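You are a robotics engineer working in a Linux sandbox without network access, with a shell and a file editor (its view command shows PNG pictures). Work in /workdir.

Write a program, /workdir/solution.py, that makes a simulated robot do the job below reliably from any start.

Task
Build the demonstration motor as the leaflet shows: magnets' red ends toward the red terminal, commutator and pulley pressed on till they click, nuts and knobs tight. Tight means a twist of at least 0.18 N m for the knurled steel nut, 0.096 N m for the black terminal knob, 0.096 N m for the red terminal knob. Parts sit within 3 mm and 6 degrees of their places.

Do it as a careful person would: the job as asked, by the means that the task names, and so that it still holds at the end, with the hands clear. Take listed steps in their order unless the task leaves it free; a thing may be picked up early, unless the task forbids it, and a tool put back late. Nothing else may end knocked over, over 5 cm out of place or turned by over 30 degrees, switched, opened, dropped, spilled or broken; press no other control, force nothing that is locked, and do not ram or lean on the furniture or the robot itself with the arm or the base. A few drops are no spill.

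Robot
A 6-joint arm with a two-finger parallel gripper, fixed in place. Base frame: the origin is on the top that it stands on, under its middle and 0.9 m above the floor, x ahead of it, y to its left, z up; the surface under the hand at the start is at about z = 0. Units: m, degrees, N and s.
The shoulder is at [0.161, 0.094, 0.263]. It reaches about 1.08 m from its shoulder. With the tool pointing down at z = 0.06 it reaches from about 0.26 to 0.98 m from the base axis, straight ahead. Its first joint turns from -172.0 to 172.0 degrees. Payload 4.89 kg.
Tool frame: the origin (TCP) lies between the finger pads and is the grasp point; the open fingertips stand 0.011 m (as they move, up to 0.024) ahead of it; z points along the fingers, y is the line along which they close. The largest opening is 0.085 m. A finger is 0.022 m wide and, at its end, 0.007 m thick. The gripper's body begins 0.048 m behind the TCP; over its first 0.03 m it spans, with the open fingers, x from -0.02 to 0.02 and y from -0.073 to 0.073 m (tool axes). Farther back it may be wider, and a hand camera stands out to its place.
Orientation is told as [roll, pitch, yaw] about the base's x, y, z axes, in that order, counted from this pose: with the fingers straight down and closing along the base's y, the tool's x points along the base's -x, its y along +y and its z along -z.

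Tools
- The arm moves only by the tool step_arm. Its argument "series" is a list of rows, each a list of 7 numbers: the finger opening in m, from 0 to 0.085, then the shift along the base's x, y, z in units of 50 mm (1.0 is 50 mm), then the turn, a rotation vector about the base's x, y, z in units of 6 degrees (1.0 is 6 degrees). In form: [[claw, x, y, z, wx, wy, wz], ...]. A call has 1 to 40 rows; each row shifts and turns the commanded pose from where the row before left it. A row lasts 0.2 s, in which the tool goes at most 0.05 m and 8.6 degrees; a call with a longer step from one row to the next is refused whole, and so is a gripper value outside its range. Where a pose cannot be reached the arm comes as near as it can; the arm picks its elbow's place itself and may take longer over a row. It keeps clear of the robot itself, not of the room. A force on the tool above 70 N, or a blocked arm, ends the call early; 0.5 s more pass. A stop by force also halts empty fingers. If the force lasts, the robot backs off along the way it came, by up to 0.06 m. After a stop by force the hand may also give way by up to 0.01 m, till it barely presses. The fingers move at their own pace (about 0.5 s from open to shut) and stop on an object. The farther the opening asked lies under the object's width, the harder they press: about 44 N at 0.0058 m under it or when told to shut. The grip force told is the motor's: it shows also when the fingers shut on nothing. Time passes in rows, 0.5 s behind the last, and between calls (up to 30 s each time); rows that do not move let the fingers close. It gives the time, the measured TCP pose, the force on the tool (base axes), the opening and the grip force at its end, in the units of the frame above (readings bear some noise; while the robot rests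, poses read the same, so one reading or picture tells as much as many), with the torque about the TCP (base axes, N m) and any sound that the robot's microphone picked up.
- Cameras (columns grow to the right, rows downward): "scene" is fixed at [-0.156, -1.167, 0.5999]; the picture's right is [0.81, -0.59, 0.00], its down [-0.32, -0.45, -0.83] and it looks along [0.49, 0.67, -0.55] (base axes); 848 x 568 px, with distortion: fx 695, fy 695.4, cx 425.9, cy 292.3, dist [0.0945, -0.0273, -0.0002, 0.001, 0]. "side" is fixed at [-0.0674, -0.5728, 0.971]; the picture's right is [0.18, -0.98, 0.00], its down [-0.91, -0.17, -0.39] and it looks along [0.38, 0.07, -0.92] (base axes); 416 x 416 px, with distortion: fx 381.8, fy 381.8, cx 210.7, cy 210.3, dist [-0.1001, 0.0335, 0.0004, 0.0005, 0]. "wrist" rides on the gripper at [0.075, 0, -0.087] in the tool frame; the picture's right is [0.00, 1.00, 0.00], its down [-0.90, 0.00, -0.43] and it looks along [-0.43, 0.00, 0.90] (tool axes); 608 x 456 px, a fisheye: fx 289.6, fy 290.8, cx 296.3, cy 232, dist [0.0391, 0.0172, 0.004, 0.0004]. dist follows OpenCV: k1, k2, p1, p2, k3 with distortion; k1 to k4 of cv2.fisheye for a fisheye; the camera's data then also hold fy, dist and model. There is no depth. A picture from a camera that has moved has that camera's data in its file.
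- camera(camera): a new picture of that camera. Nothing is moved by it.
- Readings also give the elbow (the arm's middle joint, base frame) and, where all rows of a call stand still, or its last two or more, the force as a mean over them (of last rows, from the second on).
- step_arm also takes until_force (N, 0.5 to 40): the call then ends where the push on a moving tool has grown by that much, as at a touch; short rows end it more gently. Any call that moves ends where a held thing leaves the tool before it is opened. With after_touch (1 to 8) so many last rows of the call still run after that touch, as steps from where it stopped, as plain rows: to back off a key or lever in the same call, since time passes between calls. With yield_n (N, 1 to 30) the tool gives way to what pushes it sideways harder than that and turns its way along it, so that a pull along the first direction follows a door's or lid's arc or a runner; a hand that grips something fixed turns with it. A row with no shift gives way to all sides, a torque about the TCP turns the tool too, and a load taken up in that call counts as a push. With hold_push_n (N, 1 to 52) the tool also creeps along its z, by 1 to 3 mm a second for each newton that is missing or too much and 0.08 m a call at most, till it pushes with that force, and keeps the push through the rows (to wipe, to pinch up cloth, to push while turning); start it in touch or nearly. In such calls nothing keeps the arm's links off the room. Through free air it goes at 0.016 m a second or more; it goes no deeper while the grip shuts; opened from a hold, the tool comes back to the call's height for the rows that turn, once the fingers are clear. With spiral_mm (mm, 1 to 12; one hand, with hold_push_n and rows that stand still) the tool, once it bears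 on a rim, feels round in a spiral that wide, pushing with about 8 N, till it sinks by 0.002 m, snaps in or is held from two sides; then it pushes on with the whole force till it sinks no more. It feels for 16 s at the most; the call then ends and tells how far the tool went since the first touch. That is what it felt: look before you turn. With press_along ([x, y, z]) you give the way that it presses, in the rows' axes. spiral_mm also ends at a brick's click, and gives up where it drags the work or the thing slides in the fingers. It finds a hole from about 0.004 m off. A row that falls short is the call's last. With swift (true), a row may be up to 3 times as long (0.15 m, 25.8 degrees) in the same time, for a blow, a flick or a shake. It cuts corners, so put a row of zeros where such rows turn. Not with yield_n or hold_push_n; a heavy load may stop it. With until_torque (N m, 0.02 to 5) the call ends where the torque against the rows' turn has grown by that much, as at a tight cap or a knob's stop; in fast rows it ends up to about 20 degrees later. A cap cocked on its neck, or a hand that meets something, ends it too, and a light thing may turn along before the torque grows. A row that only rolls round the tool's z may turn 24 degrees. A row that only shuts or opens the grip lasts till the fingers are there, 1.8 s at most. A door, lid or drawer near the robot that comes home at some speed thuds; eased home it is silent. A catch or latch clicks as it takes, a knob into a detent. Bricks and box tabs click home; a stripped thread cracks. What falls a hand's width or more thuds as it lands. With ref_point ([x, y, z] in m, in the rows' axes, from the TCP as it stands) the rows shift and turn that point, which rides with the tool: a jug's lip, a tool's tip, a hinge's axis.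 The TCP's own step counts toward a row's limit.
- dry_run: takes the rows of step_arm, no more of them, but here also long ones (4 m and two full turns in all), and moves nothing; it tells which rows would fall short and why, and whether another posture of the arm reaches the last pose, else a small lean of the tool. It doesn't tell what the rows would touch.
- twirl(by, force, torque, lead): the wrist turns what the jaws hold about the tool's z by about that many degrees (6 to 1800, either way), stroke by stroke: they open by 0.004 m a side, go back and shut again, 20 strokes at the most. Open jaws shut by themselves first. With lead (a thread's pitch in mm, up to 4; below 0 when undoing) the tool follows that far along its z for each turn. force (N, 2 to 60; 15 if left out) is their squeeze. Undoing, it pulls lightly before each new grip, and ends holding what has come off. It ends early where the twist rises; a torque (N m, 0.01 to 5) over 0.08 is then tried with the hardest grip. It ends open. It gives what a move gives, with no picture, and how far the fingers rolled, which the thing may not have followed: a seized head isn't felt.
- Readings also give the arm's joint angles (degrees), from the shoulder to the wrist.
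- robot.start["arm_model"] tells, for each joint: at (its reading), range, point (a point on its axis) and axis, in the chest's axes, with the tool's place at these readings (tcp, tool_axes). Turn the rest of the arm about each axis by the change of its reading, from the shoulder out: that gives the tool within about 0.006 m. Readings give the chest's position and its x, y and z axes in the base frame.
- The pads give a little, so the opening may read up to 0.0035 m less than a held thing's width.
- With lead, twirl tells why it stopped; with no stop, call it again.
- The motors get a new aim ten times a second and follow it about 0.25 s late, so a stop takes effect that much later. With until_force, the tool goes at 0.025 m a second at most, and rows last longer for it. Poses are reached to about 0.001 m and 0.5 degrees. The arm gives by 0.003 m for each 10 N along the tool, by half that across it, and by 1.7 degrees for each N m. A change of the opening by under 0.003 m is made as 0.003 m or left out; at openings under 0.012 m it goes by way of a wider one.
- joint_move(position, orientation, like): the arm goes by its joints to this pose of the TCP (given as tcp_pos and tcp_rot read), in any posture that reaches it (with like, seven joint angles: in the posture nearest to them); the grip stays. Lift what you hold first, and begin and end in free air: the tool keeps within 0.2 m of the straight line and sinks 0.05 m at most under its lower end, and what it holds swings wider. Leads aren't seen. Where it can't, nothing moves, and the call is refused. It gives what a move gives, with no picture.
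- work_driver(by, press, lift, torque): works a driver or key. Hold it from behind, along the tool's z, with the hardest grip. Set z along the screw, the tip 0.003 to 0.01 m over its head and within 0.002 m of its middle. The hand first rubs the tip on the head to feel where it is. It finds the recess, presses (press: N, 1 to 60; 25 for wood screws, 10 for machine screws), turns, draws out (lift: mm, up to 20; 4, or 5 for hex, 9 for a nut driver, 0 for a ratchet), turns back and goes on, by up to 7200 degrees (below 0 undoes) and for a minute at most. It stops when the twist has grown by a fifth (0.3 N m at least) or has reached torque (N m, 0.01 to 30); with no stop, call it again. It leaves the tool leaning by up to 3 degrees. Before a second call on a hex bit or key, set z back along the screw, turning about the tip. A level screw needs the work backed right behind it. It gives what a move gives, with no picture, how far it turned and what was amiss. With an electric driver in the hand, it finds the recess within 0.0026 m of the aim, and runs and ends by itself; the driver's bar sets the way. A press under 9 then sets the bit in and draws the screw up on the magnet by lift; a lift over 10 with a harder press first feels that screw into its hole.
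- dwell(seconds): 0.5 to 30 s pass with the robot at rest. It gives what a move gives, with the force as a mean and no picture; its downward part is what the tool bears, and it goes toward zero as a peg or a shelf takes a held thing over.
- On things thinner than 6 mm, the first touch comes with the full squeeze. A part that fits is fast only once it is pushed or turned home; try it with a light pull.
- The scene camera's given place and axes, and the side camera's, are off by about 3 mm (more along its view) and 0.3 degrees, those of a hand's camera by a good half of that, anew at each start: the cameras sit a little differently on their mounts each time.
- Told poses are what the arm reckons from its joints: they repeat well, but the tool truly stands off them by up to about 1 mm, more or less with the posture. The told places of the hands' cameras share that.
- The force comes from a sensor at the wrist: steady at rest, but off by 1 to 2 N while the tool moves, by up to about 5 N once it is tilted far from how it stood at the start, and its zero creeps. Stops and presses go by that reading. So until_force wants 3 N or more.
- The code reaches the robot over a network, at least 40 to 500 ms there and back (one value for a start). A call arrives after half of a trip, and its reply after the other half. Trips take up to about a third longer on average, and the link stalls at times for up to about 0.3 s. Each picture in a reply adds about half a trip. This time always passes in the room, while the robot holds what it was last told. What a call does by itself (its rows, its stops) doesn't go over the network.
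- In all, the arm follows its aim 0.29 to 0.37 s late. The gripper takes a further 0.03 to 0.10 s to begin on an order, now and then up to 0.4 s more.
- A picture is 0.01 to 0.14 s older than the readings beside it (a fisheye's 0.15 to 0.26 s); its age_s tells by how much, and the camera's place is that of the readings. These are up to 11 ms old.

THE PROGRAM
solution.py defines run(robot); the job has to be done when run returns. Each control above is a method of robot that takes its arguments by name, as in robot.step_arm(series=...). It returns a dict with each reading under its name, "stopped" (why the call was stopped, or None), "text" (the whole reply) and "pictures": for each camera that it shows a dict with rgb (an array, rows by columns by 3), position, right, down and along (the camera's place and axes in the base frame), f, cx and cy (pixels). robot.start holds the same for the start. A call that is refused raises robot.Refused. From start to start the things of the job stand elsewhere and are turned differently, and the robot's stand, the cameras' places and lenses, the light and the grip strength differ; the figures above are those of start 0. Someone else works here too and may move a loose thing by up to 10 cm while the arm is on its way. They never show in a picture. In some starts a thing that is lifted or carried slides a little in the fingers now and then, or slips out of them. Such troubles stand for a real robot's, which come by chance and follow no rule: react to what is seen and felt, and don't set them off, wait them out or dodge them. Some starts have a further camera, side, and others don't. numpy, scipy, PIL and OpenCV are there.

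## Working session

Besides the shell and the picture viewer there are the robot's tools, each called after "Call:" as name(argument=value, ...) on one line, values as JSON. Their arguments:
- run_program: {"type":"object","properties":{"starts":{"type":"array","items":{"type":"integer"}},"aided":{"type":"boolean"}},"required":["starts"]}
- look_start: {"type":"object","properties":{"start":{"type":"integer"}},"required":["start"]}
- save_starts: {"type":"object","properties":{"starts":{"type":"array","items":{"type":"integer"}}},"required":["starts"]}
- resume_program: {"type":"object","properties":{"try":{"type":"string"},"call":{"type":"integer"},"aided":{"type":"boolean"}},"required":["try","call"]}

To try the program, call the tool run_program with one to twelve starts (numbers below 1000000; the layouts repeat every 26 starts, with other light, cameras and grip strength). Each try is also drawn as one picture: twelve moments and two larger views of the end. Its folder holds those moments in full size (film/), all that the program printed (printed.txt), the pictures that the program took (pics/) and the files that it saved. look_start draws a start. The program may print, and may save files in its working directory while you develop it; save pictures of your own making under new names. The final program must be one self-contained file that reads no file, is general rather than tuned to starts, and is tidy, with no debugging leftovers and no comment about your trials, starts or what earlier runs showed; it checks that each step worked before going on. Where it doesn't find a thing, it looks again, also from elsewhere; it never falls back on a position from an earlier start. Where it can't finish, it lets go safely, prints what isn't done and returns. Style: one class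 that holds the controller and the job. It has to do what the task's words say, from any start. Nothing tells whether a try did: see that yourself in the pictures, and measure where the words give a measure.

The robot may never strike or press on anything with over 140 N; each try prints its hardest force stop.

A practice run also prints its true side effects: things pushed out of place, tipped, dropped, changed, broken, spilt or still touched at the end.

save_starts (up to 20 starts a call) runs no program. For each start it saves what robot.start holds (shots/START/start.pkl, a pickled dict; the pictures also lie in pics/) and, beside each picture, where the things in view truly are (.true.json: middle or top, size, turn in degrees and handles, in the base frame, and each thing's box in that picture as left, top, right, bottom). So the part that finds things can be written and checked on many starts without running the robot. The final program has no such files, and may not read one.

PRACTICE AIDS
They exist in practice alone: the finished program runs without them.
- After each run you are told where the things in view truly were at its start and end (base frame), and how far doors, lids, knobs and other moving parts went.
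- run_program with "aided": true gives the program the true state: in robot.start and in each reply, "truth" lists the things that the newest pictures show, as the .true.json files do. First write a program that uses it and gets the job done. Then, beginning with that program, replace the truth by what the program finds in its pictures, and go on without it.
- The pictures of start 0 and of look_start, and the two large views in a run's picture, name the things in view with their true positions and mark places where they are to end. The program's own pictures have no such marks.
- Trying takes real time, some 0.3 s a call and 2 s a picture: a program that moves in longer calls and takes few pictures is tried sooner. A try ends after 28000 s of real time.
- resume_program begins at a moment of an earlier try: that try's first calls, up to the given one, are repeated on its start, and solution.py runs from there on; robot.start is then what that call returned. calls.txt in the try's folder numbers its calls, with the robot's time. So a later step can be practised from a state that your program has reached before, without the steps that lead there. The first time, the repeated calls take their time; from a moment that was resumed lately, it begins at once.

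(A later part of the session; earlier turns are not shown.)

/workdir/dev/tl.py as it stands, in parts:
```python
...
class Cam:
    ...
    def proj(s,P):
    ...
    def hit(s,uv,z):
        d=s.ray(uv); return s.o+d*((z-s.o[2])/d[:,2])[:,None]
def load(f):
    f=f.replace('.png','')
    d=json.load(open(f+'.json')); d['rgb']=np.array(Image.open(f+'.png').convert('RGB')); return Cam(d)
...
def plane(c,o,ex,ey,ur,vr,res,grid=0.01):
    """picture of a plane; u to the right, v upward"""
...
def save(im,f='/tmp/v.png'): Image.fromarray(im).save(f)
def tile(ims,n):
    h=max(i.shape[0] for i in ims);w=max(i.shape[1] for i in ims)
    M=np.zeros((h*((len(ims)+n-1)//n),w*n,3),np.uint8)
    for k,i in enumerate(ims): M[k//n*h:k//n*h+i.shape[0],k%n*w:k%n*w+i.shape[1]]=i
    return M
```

View /tmp/v.png

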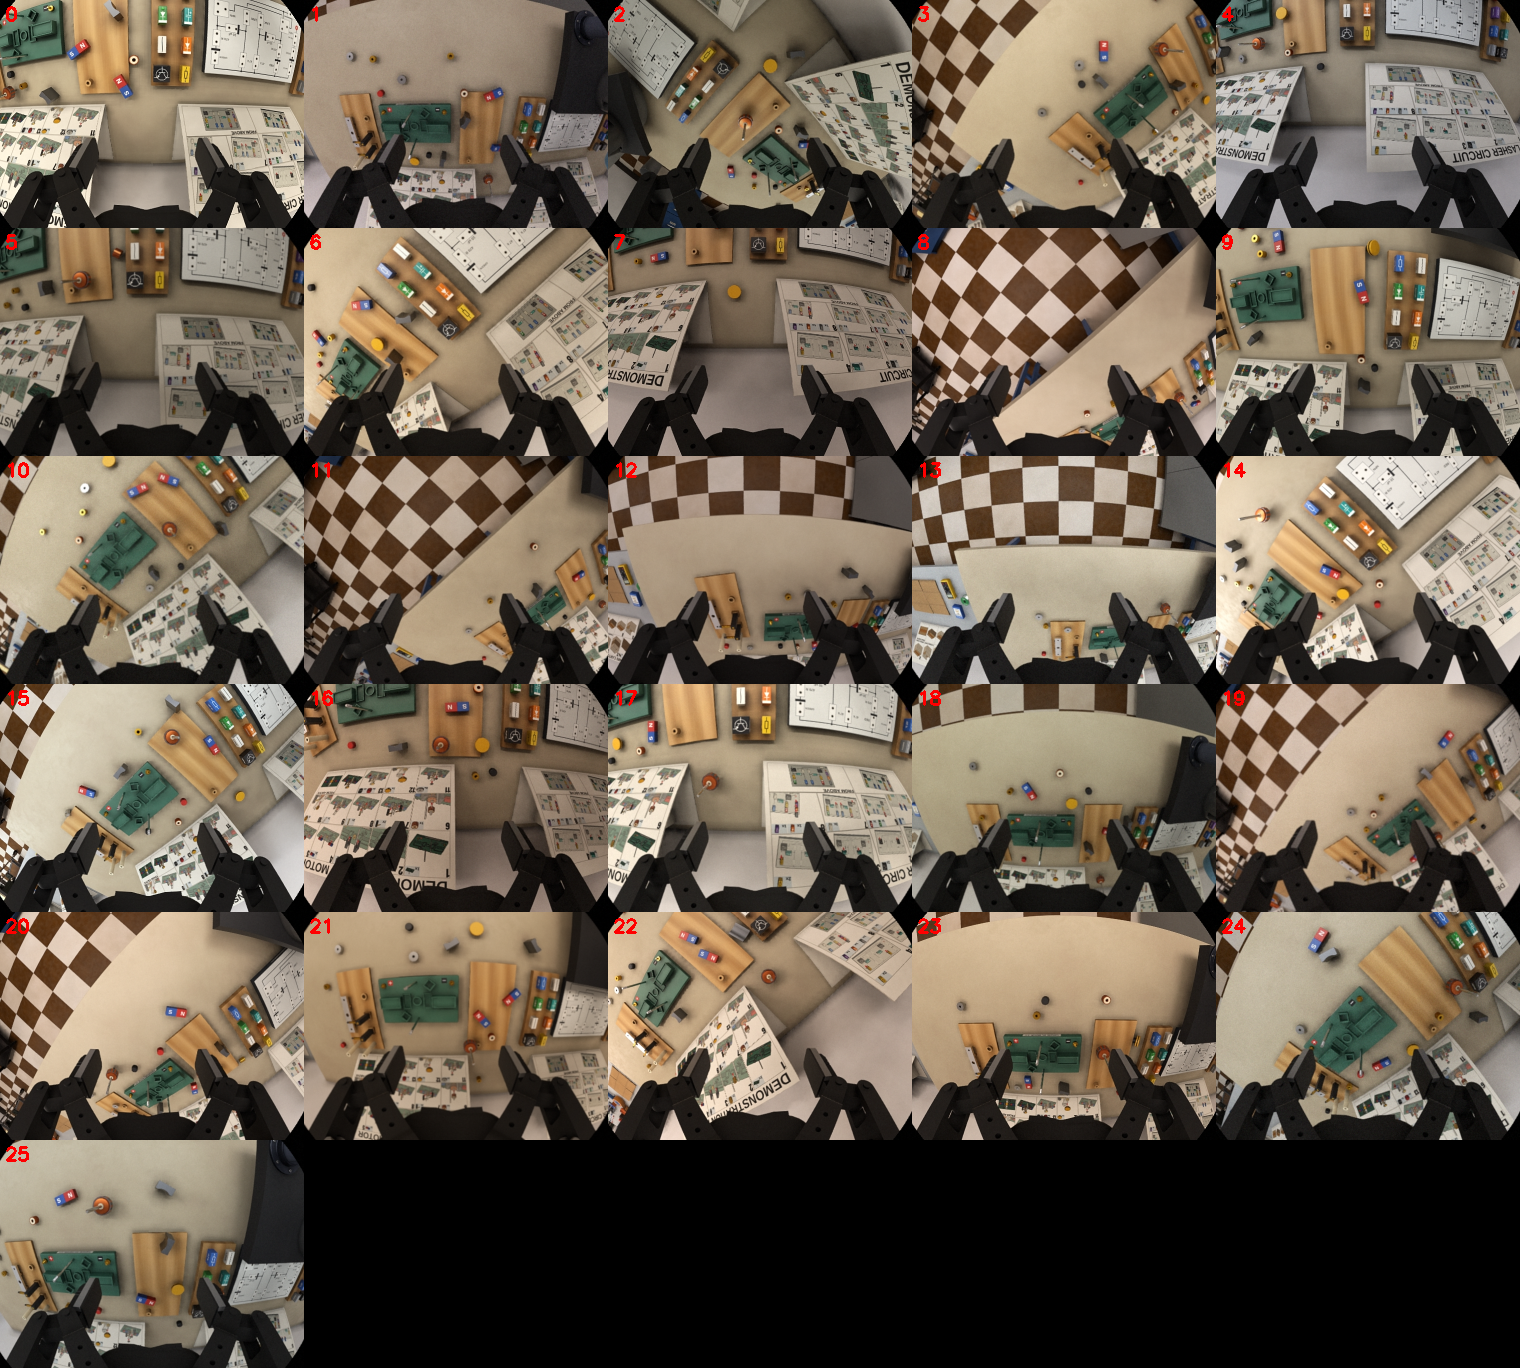

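```bash
cd /workdir; cat > solution.py <<'E'
import numpy as np, time, os, sys, pickle
from scipy.spatial.transform import Rotation as Ro
def run(robot):
    cur=dict(p=np.array(robot.start['tcp_pos']),R=Ro.from_euler('xyz',robot.start['tcp_rot'],degrees=True),r=None,w=0.085)
    log={}
    def go(p,rot,w=None):
        w=cur['w'] if w is None else w; cur['w']=w
        p=np.array(p,float); R=Ro.from_euler('xyz',rot,degrees=True)
        d=p-cur['p']; rv=(R*cur['R'].inv()).as_rotvec(degrees=True)
        n=int(max(1,np.ceil(np.linalg.norm(d)/0.04),np.ceil(np.linalg.norm(rv)/8)))
        r=robot.step_arm(series=[[w,*(d/n/0.05),*(rv/n/6)]]*n+[[w,0,0,0,0,0,0]]*2)
        cur['p']=np.array(r['tcp_pos']);cur['R']=Ro.from_euler('xyz',r['tcp_rot'],degrees=True); cur['r']=r
        if r['stopped']: print(r['stopped'])
        return r
    def cam(name,c='wrist'):
        r=robot.camera(camera=c); d=dict(r['pictures'][c]); d['read']={k:v for k,v in cur['r'].items() if k!='pictures'}; log[name]=d
    # base, from several sides
    go([0.31,-0.53,0.22],[0,0,0])
    k=0
    for yaw in (0,-60,-120,-180,-240):
        a=np.radians(yaw); go([0.27+0.03*np.cos(a),-0.53+0.03*np.sin(a),0.16],[0,0,yaw]); cam(f'base{k}'); k+=1
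    go([0.27,-0.53,0.16],[0,0,-90]); go([0.27,-0.53,0.16],[0,0,0])
    go([0.13,-0.50,0.16],[0,-45,0]); cam('baseside0')
    go([0.14,-0.50,0.07],[0,-45,0]); cam('baseside1')
    go([0.15,-0.46,0.04],[0,-60,0]); cam('baseside2')
    go([0.16,-0.54,0.04],[0,-60,0]); cam('baseside3')
    # bush and pulley
    go([0.07,-0.584,0.06],[0,-45,0]);go([0.07,-0.584,0.03],[0,-55,0]); cam('bush0')
    go([0.07,-0.55,0.06],[0,-30,0]);go([0.105,-0.584,0.05],[0,0,0]); cam('bush1')
    go([0.105,-0.584,0.05],[0,0,-90]); cam('bush2')
    go([0.07,-0.39,0.07],[0,0,-90]); cam('pulley0')
    go([0.07,-0.39,0.07],[0,0,0]); cam('pulley1')
    go([0.02,-0.39,0.03],[0,-60,0]); cam('pulley2')
    # the hand as the scene camera sees it
    go([0.02,-0.5,0.2],[0,0,0])
    go([0.05,-0.85,0.25],[0,0,-35]); cam('hand0','scene'); cam('open85')
    go([0.05,-0.85,0.15],[0,0,-35]); cam('hand1','scene')
    go([0.05,-0.85,0.15],[0,0,-125]); cam('hand2','scene')
    go([0.05,-0.85,0.15],[0,0,-125],0.04); cam('hand3','scene'); cam('open40')
    go([0.05,-0.85,0.15],[0,0,-125],0.02); cam('hand4','scene'); cam('open20')
    go([0.05,-0.85,0.15],[0,0,-125],0.0); cam('hand5','scene'); cam('open0')
    go([0.05,-0.85,0.15],[0,0,-125],0.06); cam('open60')
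    go([0.05,-0.85,0.15],[0,0,-215],0.085); cam('hand6','scene')
    go([0.1,-0.85,0.15],[0,0,-90])
    # tray
    go([0.3,-0.76,0.14],[0,0,-90]); cam('tray0')
    go([0.35,-0.76,0.14],[0,0,0]); cam('tray1')
    go([0.2,-0.76,0.14],[0,-45,0]);go([0.22,-0.74,0.06],[0,-55,0]); cam('tray2')
    go([0.22,-0.87,0.06],[0,-55,0]);go([0.25,-0.876,0.03],[0,-55,0]); cam('nut0')
    go([0.26,-0.876,0.08],[0,-30,0]);go([0.289,-0.876,0.05],[0,0,0]); cam('nut1')
    go([0.289,-0.8,0.2],[0,0,0]);go([0.39,-0.62,0.2],[0,0,-90]);go([0.39,-0.62,0.15],[0,0,-90]); cam('rotor0')
    go([0.39,-0.47,0.15],[0,0,-90]); go([0.40,-0.46,0.09],[0,0,-90]);cam('shoe0')
    go([0.33,-0.33,0.1],[0,0,-90]);cam('mag0')
    go([0.30,-0.27,0.085],[0,0,0]);cam('shoe1')
    go([0.38,-0.24,0.06],[0,0,0]);cam('comm0')
    pickle.dump(log,open('log.pkl','wb'))
E
```

```text
(no output)
```

Call:
run_program(starts=[0])

```text
start 0: the program ran to its end; ended at 128 s after 83 calls; force stops 0; side effects: none; picture: runs/006_start0/film.png
truly, at the start (base frame, m): bearing cup middle [0.419, -0.575, 0.01], turned 103.0 degrees; wound rotor middle [0.431, -0.624, 0.059], turned 177.0 degrees; pole shoe middle [0.451, -0.469, 0.023], turned 133.0 degrees; bar magnet middle [0.438, -0.261, 0.017], turned -151.0 degrees; brush holder middle [0.379, -0.718, 0.043], turned 90.0 degrees; bridge pillar middle [0.432, -0.704, 0.048], turned -90.0 degrees; pole shoe middle [0.268, -0.273, 0.032], turned -56.0 degrees; bar magnet middle [0.344, -0.366, 0.017], turned 119.0 degrees; brush holder middle [0.325, -0.718, 0.043], turned 90.0 degrees; bridge pillar middle [0.432, -0.77, 0.048], turned -90.0 degrees; bearing bridge middle [0.317, -0.775, 0.022], turned -90.0 degrees; flanged bush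 middle [0.105, -0.584, 0.009], turned -44.0 degrees; copper commutator middle [0.377, -0.234, 0.008], turned -118.0 degrees; knurled steel nut middle [0.289, -0.876, 0.007], turned -49.0 degrees; black terminal knob middle [0.379, -0.624, 0.009], turned -27.0 degrees; knurled steel nut middle [0.363, -0.885, 0.007], turned -80.0 degrees
truly, at the end (base frame, m): bearing cup middle [0.419, -0.575, 0.01], turned 103.0 degrees; wound rotor middle [0.431, -0.624, 0.059], turned 177.0 degrees; pole shoe middle [0.451, -0.469, 0.023], turned 133.0 degrees; bar magnet middle [0.438, -0.261, 0.017], turned -151.0 degrees; brush holder middle [0.379, -0.718, 0.043], turned 90.0 degrees; bridge pillar middle [0.432, -0.704, 0.048], turned -90.0 degrees; pole shoe middle [0.268, -0.273, 0.032], turned -56.0 degrees; bar magnet middle [0.344, -0.366, 0.017], turned 119.0 degrees; brush holder middle [0.325, -0.718, 0.043], turned 90.0 degrees; bridge pillar middle [0.432, -0.77, 0.048], turned -90.0 degrees; bearing bridge middle [0.317, -0.775, 0.022], turned -90.0 degrees; flanged bush middle [0.105, -0.584, 0.009], turned -44.0 degrees; copper commutator middle [0.377, -0.234, 0.008], turned -118.0 degrees; knurled steel nut middle [0.289, -0.876, 0.007], turned -49.0 degrees; black terminal knob middle [0.379, -0.624, 0.009], turned -27.0 degrees; knurled steel nut middle [0.363, -0.885, 0.007], turned -80.0 degrees
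```

```bash
cd /workdir/dev; python3 - <<'E'
from tl import *
import pickle
L=pickle.load(open('/workdir/runs/006_start0/log.pkl','rb'))
def crop(n,P,r=45,z=4):
    c=Cam(L[n]); u=c.proj(np.array(P)); u=np.round(u).astype(int)
    im=cv2.getRectSubPix(c.rgb,(2*r,2*r),(float(u[0]),float(u[1]))); im=cv2.resize(im,(360,360),interpolation=cv2.INTER_CUBIC); cv2.putText(im,n,(3,14),0,0.5,(255,0,0),1); return im
b=[0.105,-0.584,0.009]
print(Cam(L['pulley1']).hit([[296,232]],0.01))
c=load('/workdir/shots/0/pics/000_scene'); p=c.hit([[198,344]],0.016)[0]; print(p); p[2]=0.01
ims=[crop('bush0',b),crop('bush1',b),crop('pulley2',p,60),crop('pulley1',p,50),crop('nut0',[0.289,-0.876,0.007]),crop('nut1',[0.289,-0.876,0.007]),crop('comm0',[0.377,-0.234,0.008]),crop('shoe1',[0.268,-0.273,0.032],70),
crop('shoe0',[0.451,-0.469,0.023],70),crop('rotor0',[0.431,-0.624,0.04],80),crop('rotor0',[0.419,-0.575,0.01],30),crop('mag0',[0.344,-0.366,0.017],70)]
save(tile(ims,4))
ims=[cv2.resize(L[n]['rgb'],None,fx=1.3,fy=1.3,interpolation=cv2.INTER_CUBIC) for n in ('baseside1','baseside2','tray2','tray0')]
save(tile(ims,2),'/tmp/v2.png')
E
```

```text
[[ 0.06872844 -0.38879091  0.01      ]]
[ 0.03895782 -0.37283301  0.016     ]
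```

View /tmp/v.png

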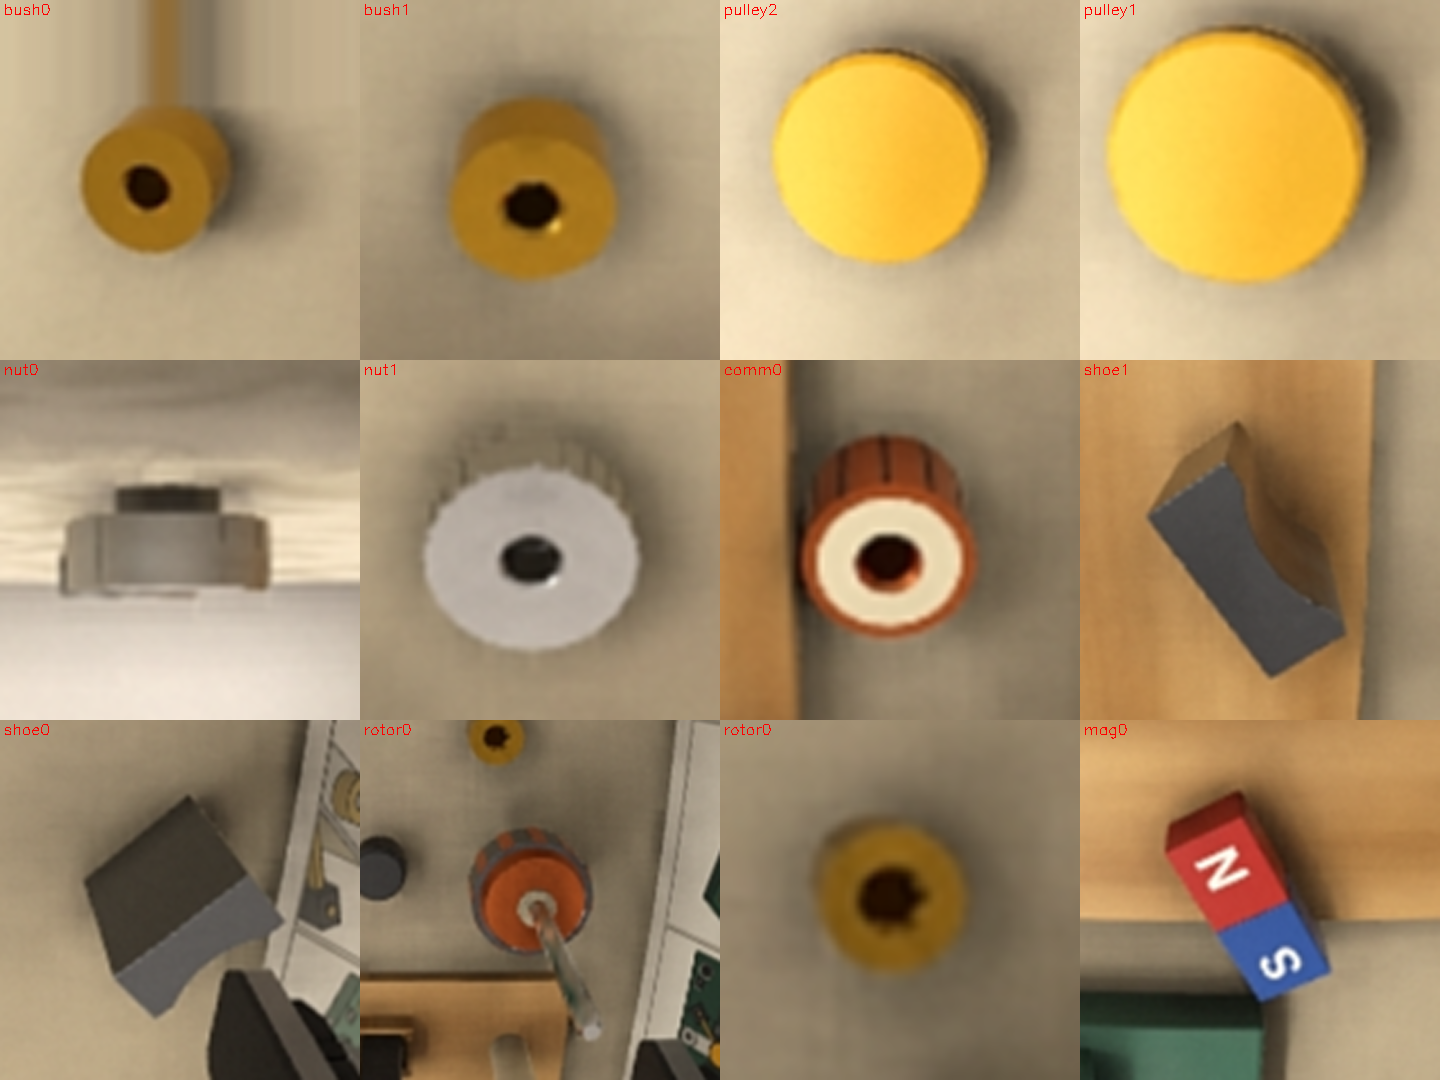

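View /tmp/v2.png

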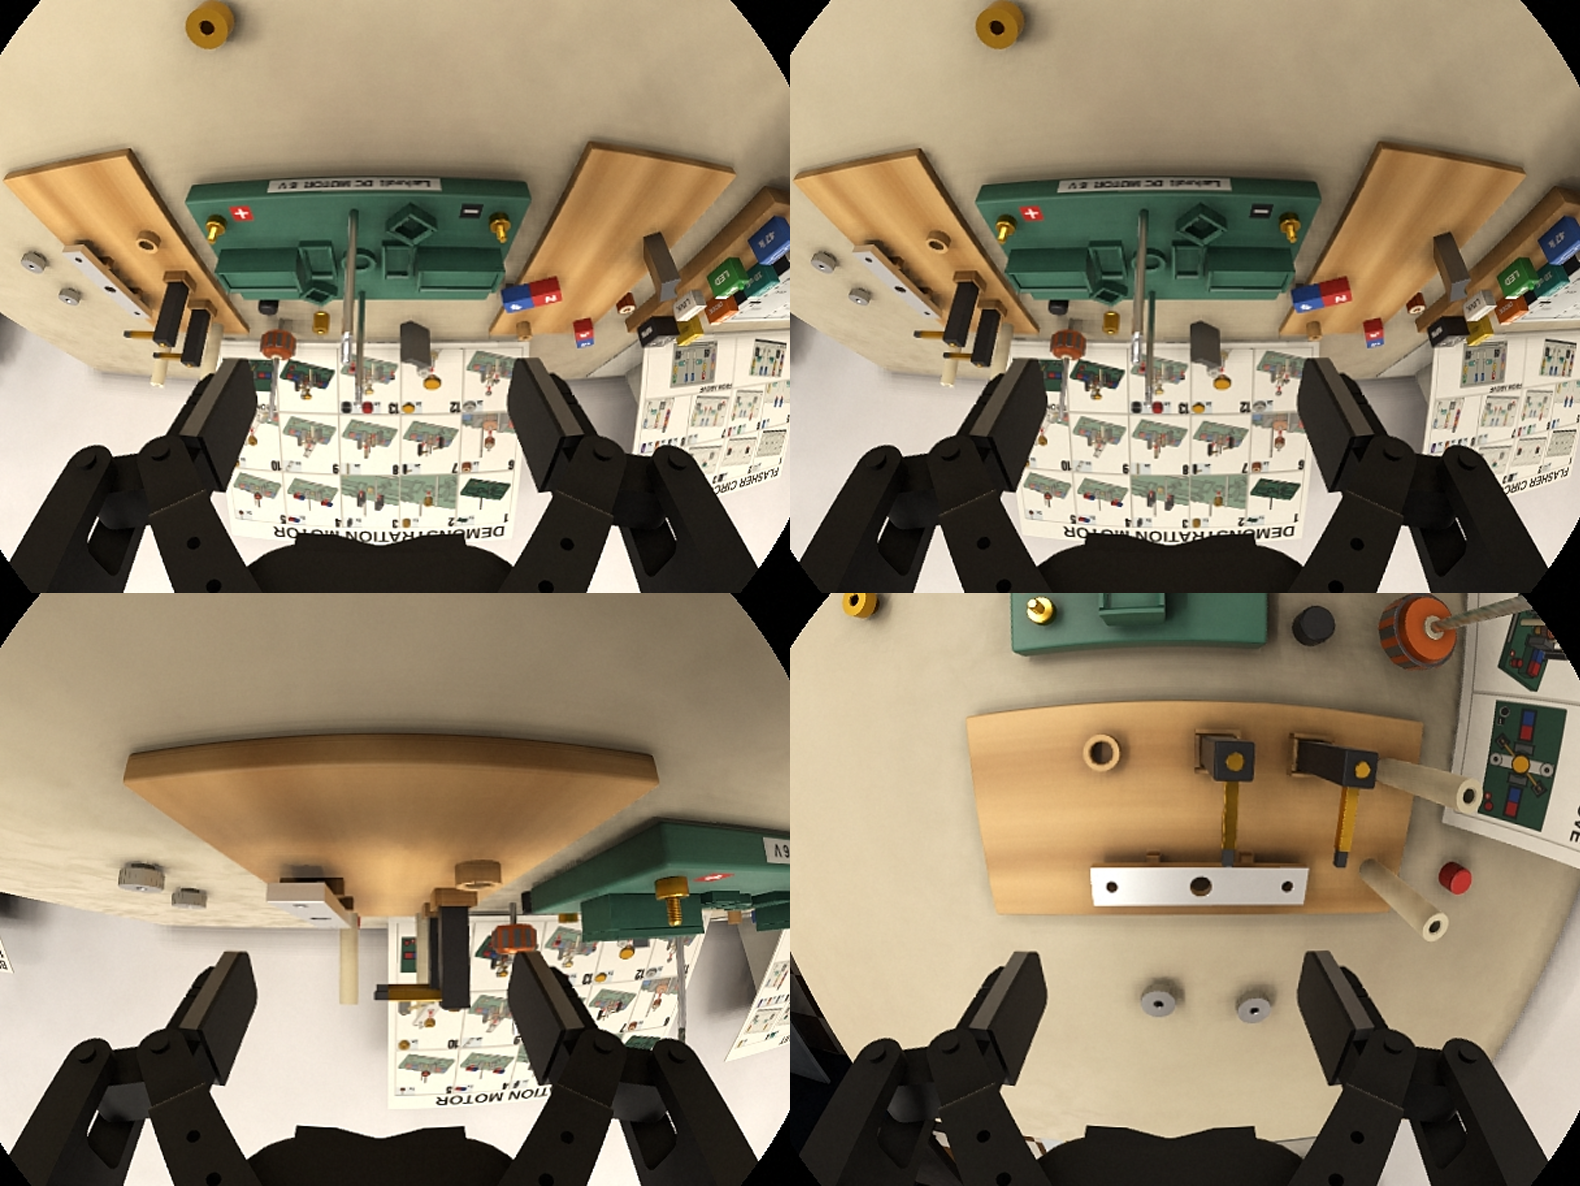

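```bash
cd /workdir/dev; python3 - <<'E'
from tl import *
import pickle
from scipy.spatial.transform import Rotation as Ro
L=pickle.load(open('/workdir/runs/006_start0/log.pkl','rb'))
for n in ('baseside0','baseside1','baseside2','bush0','pulley2'): print(n,L[n]['read']['text'].replace('\n',' | ')[:600])
def T(n):
    r=L[n]['read']; return np.array(r['tcp_pos']),Ro.from_euler('xyz',r['tcp_rot'],degrees=True).as_matrix()@np.diag([-1,1,-1.])
ims=[]
for n,ax in (('hand1',0),('hand2',1),('hand4',1)):
    p,R=T(n); c=Cam(L[n]); c.rgb=(255*(c.rgb/255.)**0.55).astype(np.uint8)
    ims.append(plane(c,p,R[:,ax],-R[:,2],(-0.11,0.11),(-0.04,0.26),0.0004,0.02))
    print(R.T@(c.o-p))
save(tile(ims,3))
ims=[L[n]['rgb'] for n in ('open85','open60','open40','open20','open0','hand6')]
ims[-1]=ims[-1][:456,120:728]
save(tile([cv2.resize((255*(i/255.)**0.6).astype(np.uint8),None,fx=.8,fy=.8) for i in ims],3),'/tmp/v2.png')
E
```

```text
baseside0 time: 29.7 | tcp_pos: [0.1575, -0.5056, 0.1604] | tcp_rot: [-0.3, -36.2, 0.2] | force: [1.1, -3.1, -0.4] | torque: [0.36, 0.11, 0.3] | width: 0.0851 | grasp_force: 0.1 | joint angles: [-110.5, 17.3, 0.0, 120.1, 123.3, 56.3, -114.8] | elbow: [0.0219, -0.1211, 0.6691] | out of reach, approached as far as the arm can: row 5 (row 5: the arm would meet the robot's body; short by 0.004 m and 1.0 degrees) | joints allow a turn about the tool's z of: [290.0, -60.0] | chest position: [0.0001, 0.0001, 0.2629] | chest axes: [[1.0, -0.0001, 0.0], [0.0001, 1.0, 0.0], [0.0, 0.0, 1.0]]
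baseside1 time: 31.3 | tcp_pos: [0.1576, -0.5058, 0.1597] | tcp_rot: [-0.2, -36.1, 0.2] | force: [1.1, -2.7, 0.2] | torque: [0.32, 0.16, 0.26] | width: 0.0851 | grasp_force: 0.1 | joint angles: [-110.4, 17.4, 0.0, 120.0, 123.3, 56.4, -114.8] | elbow: [0.022, -0.1219, 0.6691] | out of reach, approached as far as the arm can: row 1 (row 1: the arm would meet the robot's body; short by 0.029 m and 3.0 degrees) | joints allow a turn about the tool's z of: [290.0, -60.0] | chest position: [0.0001, 0.0001, 0.2629] | chest axes: [[1.0, 0.0, 0.0], [0.0, 1.0, 0.0], [0.0, 0.0, 1.0]]
baseside2 time: 33.0 | tcp_pos: [0.1576, -0.5058, 0.1598] | tcp_rot: [-0.2, -36.1, 0.2] | force: [0.9, -2.8, 0.3] | torque: [0.33, 0.15, 0.28] | width: 0.0851 | grasp_force: 0.0 | joint angles: [-110.4, 17.4, 0.0, 120.0, 123.3, 56.4, -114.8] | elbow: [0.022, -0.1219, 0.6691] | out of reach, approached as far as the arm can: row 1 (row 1: the arm would meet the robot's body; short by 0.032 m and 6.0 degrees) | joints allow a turn about the tool's z of: [290.0, -60.0] | chest position: [0.0001, 0.0001, 0.2629] | chest axes: [[1.0, 0.0, 0.0], [0.0, 1.0, 0.0], [0.0, 0.0, 1.0]]
bush0 time: 37.4 | tcp_pos: [0.1576, -0.5058, 0.1598] | tcp_rot: [-0.2, -36.1, 0.2] | force: [1.1, -2.8, 0.2] | torque: [0.33, 0.16, 0.27] | width: 0.0851 | grasp_force: 0.0 | joint angles: [-110.4, 17.4, 0.0, 120.0, 123.3, 56.4, -114.8] | elbow: [0.022, -0.1219, 0.6691] | out of reach, approached as far as the arm can: row 1 (row 1: the arm would meet the robot's body; short by 0.035 m and 4.0 degrees) | joints allow a turn about the tool's z of: [290.0, -60.0] | chest position: [0.0001, 0.0001, 0.2629] | chest axes: [[1.0, 0.0, 0.0], [0.0, 1.0, 0.0], [0.0, 0.0, 1.0]]
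pulley2 time: 51.6 | tcp_pos: [0.0705, -0.3941, 0.0696] | tcp_rot: [0.1, -0.1, -79.6] | force: [-0.4, -0.1, -0.2] | torque: [0.01, -0.06, -0.01] | width: 0.0851 | grasp_force: 0.0 | joint angles: [-108.4, 15.8, 0.0, 140.9, 156.8, 89.9, -28.8] | elbow: [0.0301, -0.1119, 0.6721] | out of reach, approached as far as the arm can: row 1 (row 1: the arm would meet the robot's body; short by 0.005 m and 7.0 degrees) | joints allow a turn about the tool's z of: [0.0, -140.0] | chest position: [0.0001, 0.0001, 0.2629] | chest axes: [[1.0, 0.0, 0.0], [0.0, 1.0, 0.0], [0.0, 0.0, 1.0]]
[-0.01445872 -0.3762144  -0.45111598]
[-0.37879043  0.01203115 -0.44987969]
[-0.37761176  0.01267117 -0.44937857]
```

View /tmp/v.png

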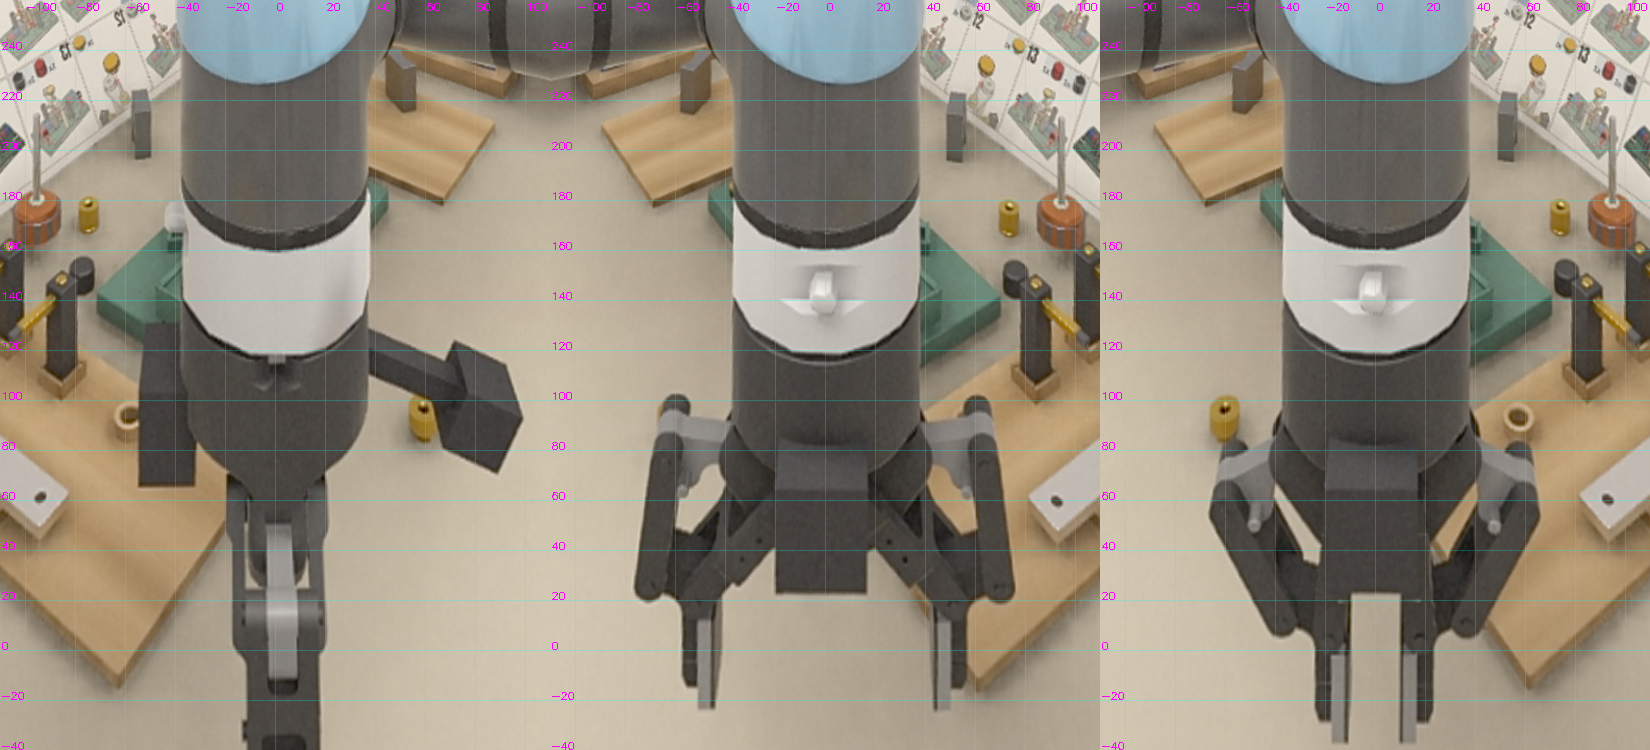

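View /tmp/v2.png

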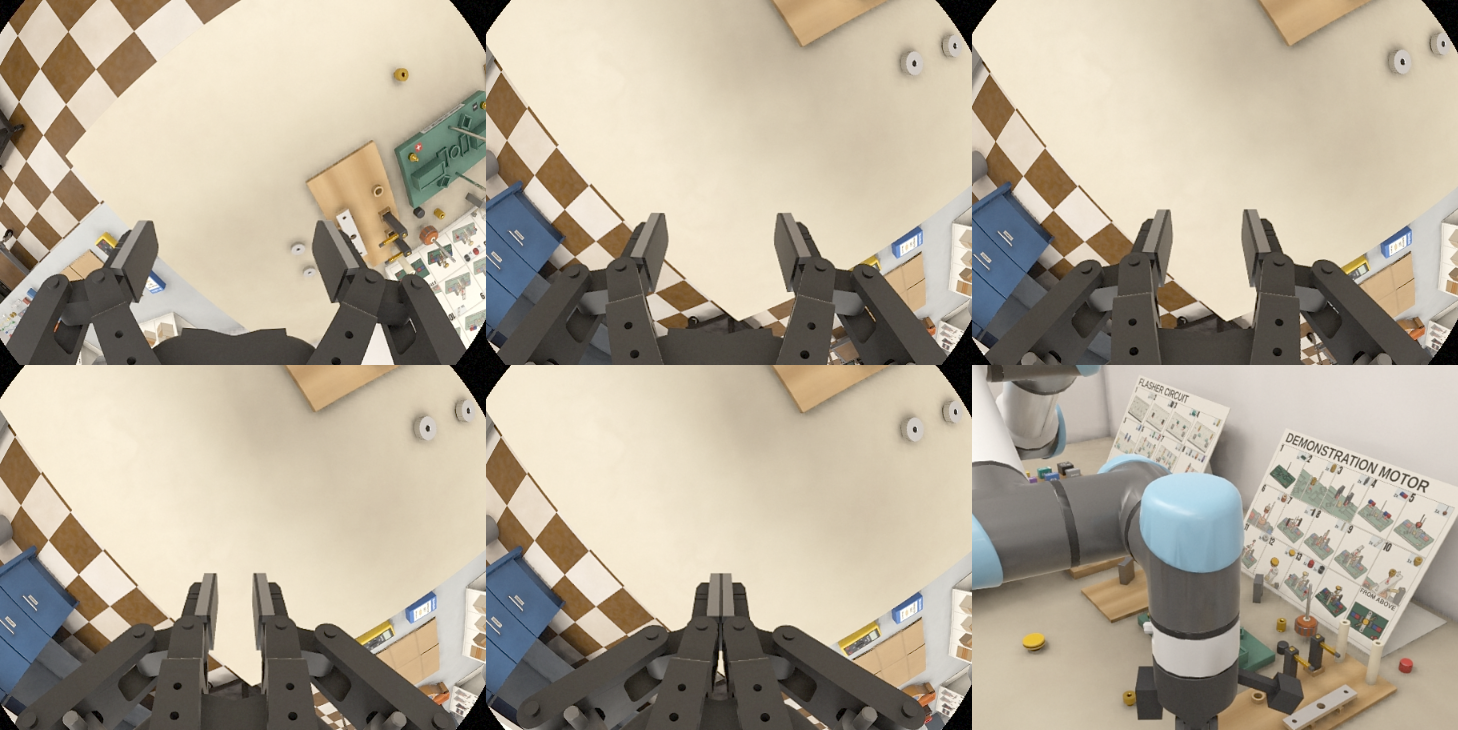

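```bash
cd /workdir/dev; python3 - <<'E'
from tl import *
import pickle
L=pickle.load(open('/workdir/runs/006_start0/log.pkl','rb'))
for n in ('bush1','bush2','pulley0','pulley1','open85'): 
    r=L[n]['read']; print(n,r['tcp_pos'],r['tcp_rot'],r['joint angles'],[ (k,v) for k,v in r.items() if 'reach' in k or 'allow' in k], r['stopped'])
for s in (0,3,2,21):
    c=load(f'/workdir/shots/{s}/pics/000_side'); save(cv2.resize(c.rgb,None,fx=1.2,fy=1.2),f'/tmp/s{s}.png')
save(tile([np.array(Image.open(f'/tmp/s{s}.png')) for s in (0,3,21)],3))
E
cd /workdir; cat > solution.py <<'E'
import numpy as np, time, pickle
from scipy.spatial.transform import Rotation as Ro
def run(robot):
    p0=np.array(robot.start['tcp_pos'])
    def dry(way):
        p=p0;R=Ro.identity();rows=[]
        for q,rot in way:
            Q=Ro.from_euler('xyz',rot,degrees=True); q=np.array(q)
            rows.append([0.04,*((q-p)/0.05),*((Q*R.inv()).as_rotvec(degrees=True)/6)]); p,R=q,Q
        return robot.dry_run(series=rows)['text']
    t=time.time();n=0
    for az in (-125,-115,-105,-95,-85,-70,-50,-30,-10,10,50,90):
        out=[]
        for r in (0.22,0.26,0.3,0.35,0.4,0.5,0.7):
            a=np.radians(az); u=np.array([np.cos(a),np.sin(a),0])
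            m=np.radians((az-25)/2); um=np.array([np.cos(m),np.sin(m),0])
            s=''
            for dy in (0,120):
                yaw=az-20+dy
                x=dry([(um*0.7+[0,0,0.25],[0,0,yaw/2]),(u*0.7+[0,0,0.25],[0,0,yaw]),(u*r+[0,0,0.22],[0,0,yaw]),(u*r+[0,0,0.025],[0,0,yaw])]); n+=1
                s+= '.' if 'short' not in x else x.split('row ')[1][0]+('b' if 'body' in x else 'j')
                if n in (1,14,40): print(x)
            out.append('%5s'%s)
        print(az,' '.join(out))
    print((time.time()-t)/n)
E
```

```text
bush1 [0.1055, -0.5837, 0.0496] [0.2, 0.0, -0.1] [-98.8, 34.9, 0.0, 109.6, 144.3, 90.0, -98.7] [("joints allow a turn about the tool's z of", [270.0, -70.0])] None
bush2 [0.105, -0.5837, 0.0499] [0.1, -0.1, -89.9] [-98.9, 34.9, 0.0, 109.8, 144.8, 89.9, -8.9] [("joints allow a turn about the tool's z of", [180.0, -160.0])] None
pulley0 [0.0708, -0.3937, 0.0687] [0.1, -0.3, -89.9] [-108.5, 16.0, 0.0, 141.2, 157.4, 89.8, -18.6] [('out of reach, approached as far as the arm can', "row 5 (row 5: the arm would meet the robot's body; short by 0.004 m and 0.0 degrees)"), ("joints allow a turn about the tool's z of", [190.0, -150.0])] None
pulley1 [0.0706, -0.3941, 0.0697] [0.1, -0.1, -79.5] [-108.4, 15.8, 0.0, 140.9, 156.8, 89.9, -28.9] [('out of reach, approached as far as the arm can', "row 2 (row 2: the arm would meet the robot's body; short by 0.0 m and 4.0 degrees)"), ("joints allow a turn about the tool's z of", [0.0, -140.0])] None
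open85 [0.0502, -0.8507, 0.2504] [-0.2, 0.0, -34.7] [-99.7, 54.9, 0.0, 37.3, 92.4, 90.1, -65.0] [("joints allow a turn about the tool's z of", [240.0, -110.0])] None
```

Call:
run_program(starts=[0])

```text
start 0: the program ran to its end; ended at 57 s after 168 calls; force stops 0; side effects: none; picture: runs/007_start0/film.png
truly, at the start (base frame, m): bearing cup middle [0.419, -0.575, 0.01], turned 103.0 degrees; wound rotor middle [0.431, -0.624, 0.059], turned 177.0 degrees; pole shoe middle [0.451, -0.469, 0.023], turned 133.0 degrees; bar magnet middle [0.438, -0.261, 0.017], turned -151.0 degrees; brush holder middle [0.379, -0.718, 0.043], turned 90.0 degrees; bridge pillar middle [0.432, -0.704, 0.048], turned -90.0 degrees; pole shoe middle [0.268, -0.273, 0.032], turned -56.0 degrees; bar magnet middle [0.344, -0.366, 0.017], turned 119.0 degrees; brush holder middle [0.325, -0.718, 0.043], turned 90.0 degrees; bridge pillar middle [0.432, -0.77, 0.048], turned -90.0 degrees; bearing bridge middle [0.317, -0.775, 0.022], turned -90.0 degrees; flanged bush middle [0.105, -0.584, 0.009], turned -44.0 degrees; copper commutator middle [0.377, -0.234, 0.008], turned -118.0 degrees; knurled steel nut middle [0.289, -0.876, 0.007], turned -49.0 degrees; black terminal knob middle [0.379, -0.624, 0.009], turned -27.0 degrees; knurled steel nut middle [0.363, -0.885, 0.007], turned -80.0 degrees
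truly, at the end (base frame, m): bearing cup middle [0.419, -0.575, 0.01], turned 103.0 degrees; wound rotor middle [0.431, -0.624, 0.059], turned 177.0 degrees; pole shoe middle [0.451, -0.469, 0.023], turned 133.0 degrees; bar magnet middle [0.438, -0.261, 0.017], turned -151.0 degrees; brush holder middle [0.379, -0.718, 0.043], turned 90.0 degrees; bridge pillar middle [0.432, -0.704, 0.048], turned -90.0 degrees; pole shoe middle [0.268, -0.273, 0.032], turned -56.0 degrees; bar magnet middle [0.344, -0.366, 0.017], turned 119.0 degrees; brush holder middle [0.325, -0.718, 0.043], turned 90.0 degrees; bridge pillar middle [0.432, -0.77, 0.048], turned -90.0 degrees; bearing bridge middle [0.317, -0.775, 0.022], turned -90.0 degrees; flanged bush middle [0.105, -0.584, 0.009], turned -44.0 degrees; copper commutator middle [0.377, -0.234, 0.008], turned -118.0 degrees; knurled steel nut middle [0.289, -0.876, 0.007], turned -49.0 degrees; black terminal knob middle [0.379, -0.624, 0.009], turned -27.0 degrees; knurled steel nut middle [0.363, -0.885, 0.007], turned -80.0 degrees
would fall short: row 2, 3, 4 (row 2: the arm would meet the robot's body; short by 0.384 m and 47.0 degrees; no clear posture reaches the last pose from here)
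would fall short: row 2, 3, 4 (row 2: the arm would meet the robot's body; short by 0.384 m and 8.0 degrees; another posture of the arm reaches the last pose)
-125  2b2b  2b2b  2b2b  2b2b  2b2b  2b2b  2b2b
-115  2b2b  2b2b  2b2b  2b2b  2b2b  2b2b  2b2b
would fall short: row 2, 3, 4 (row 2: the arm would meet the robot's body; short by 0.133 m and 0.0 degrees; no clear posture reaches the last pose from here; it does with the tool turned by [3.0, 30.0, 0.0] degrees about the base axes)
-105  2b2b  2b2b  2b2b  2b2b  2b2b  2b2b  2b2b
-95  3b3b  3b3b  3b3b  3b3b  3b3b  3b3b    ..
-85  3b3b  3b3b  3b3b  3b3b  3b3b    ..    ..
-70  4b4b  4b4b   .4b    ..    ..    ..    ..
-50  3b3b  4b4b  4b4b    ..    ..    ..    ..
-30  3b3b  4b4b  4b4b    ..    ..    ..    ..
-10  3b3b  3b4b  4b4b    ..    ..    ..    ..
10  3b3b  3b4b  4b4b    ..    ..    ..    ..
50  3b3b  3b3b  3b3b    ..    ..    ..    ..
90  3b3b  3b3b  3b3b    ..    ..    ..    ..
0.8327444096406301
```

View /tmp/v.png

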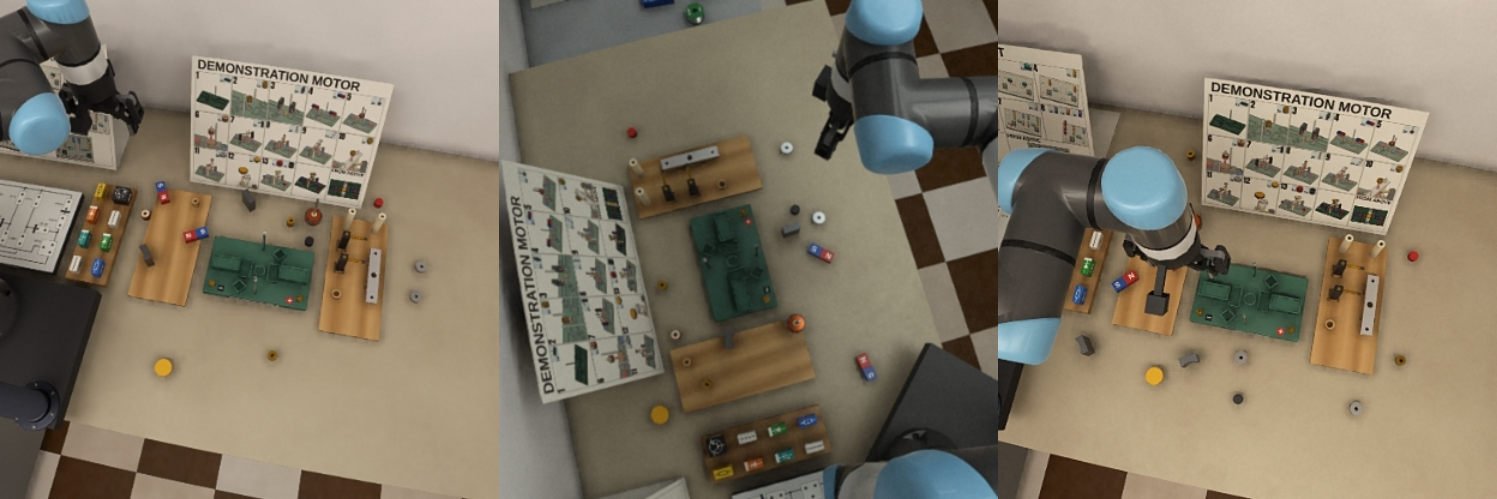

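```bash
cd /workdir/dev; python3 - <<'E'
from tl import *
import pickle
L=pickle.load(open('/workdir/runs/006_start0/log.pkl','rb'))
c=load('/workdir/runs/004_start0/pics/005_wrist')
for z in (0.014,0.016,0.018):
    H=c.hit(np.array([[310,224],[1025,202],[987,596],[367,596]])/2.5-0.3,z); print(z,H[:,:2].round(4).tolist())
H=c.hit(np.array([[310,224],[1025,202],[987,596],[367,596]])/2.5-0.3,0.016)
o=H.mean(0); ex=(H[0]-H[1]+H[3]-H[2]); ex/=np.linalg.norm(ex); ey=np.cross([0,0,1],ex); print(o,np.degrees(np.arctan2(ex[1],ex[0])))
c=Cam(L['base2']);c.rgb=(255*(c.rgb/255.)**0.7).astype(np.uint8)
a=plane(c,o,ex,ey,(-0.11,0.11),(-0.07,0.07),0.00015,0.01)
save(a)
c=Cam(L['tray2']);c.rgb=(255*(c.rgb/255.)**0.7).astype(np.uint8)
o0=o.copy();o0[2]=0
a=plane(c,o0+ex*0.088,-ey,[0,0,1],(-0.07,0.07),(-0.005,0.05),0.0002,0.005)
c=Cam(L['baseside1']);c.rgb=(255*(c.rgb/255.)**0.7).astype(np.uint8)
b=plane(c,o0-ey*0.05,ex,[0,0,1],(-0.11,0.11),(-0.005,0.125),0.0002,0.01)
save(b,'/tmp/v2.png')
E
```

```text
0.014 [[0.2127, -0.6442], [0.2128, -0.4095], [0.3514, -0.4081], [0.3514, -0.6459]]
0.016 [[0.2129, -0.6429], [0.213, -0.4103], [0.3504, -0.4089], [0.3503, -0.6446]]
0.018 [[0.2131, -0.6417], [0.2132, -0.4111], [0.3494, -0.4097], [0.3493, -0.6434]]
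[ 0.28166561 -0.52668622  0.016     ] -90.02599409504336
```

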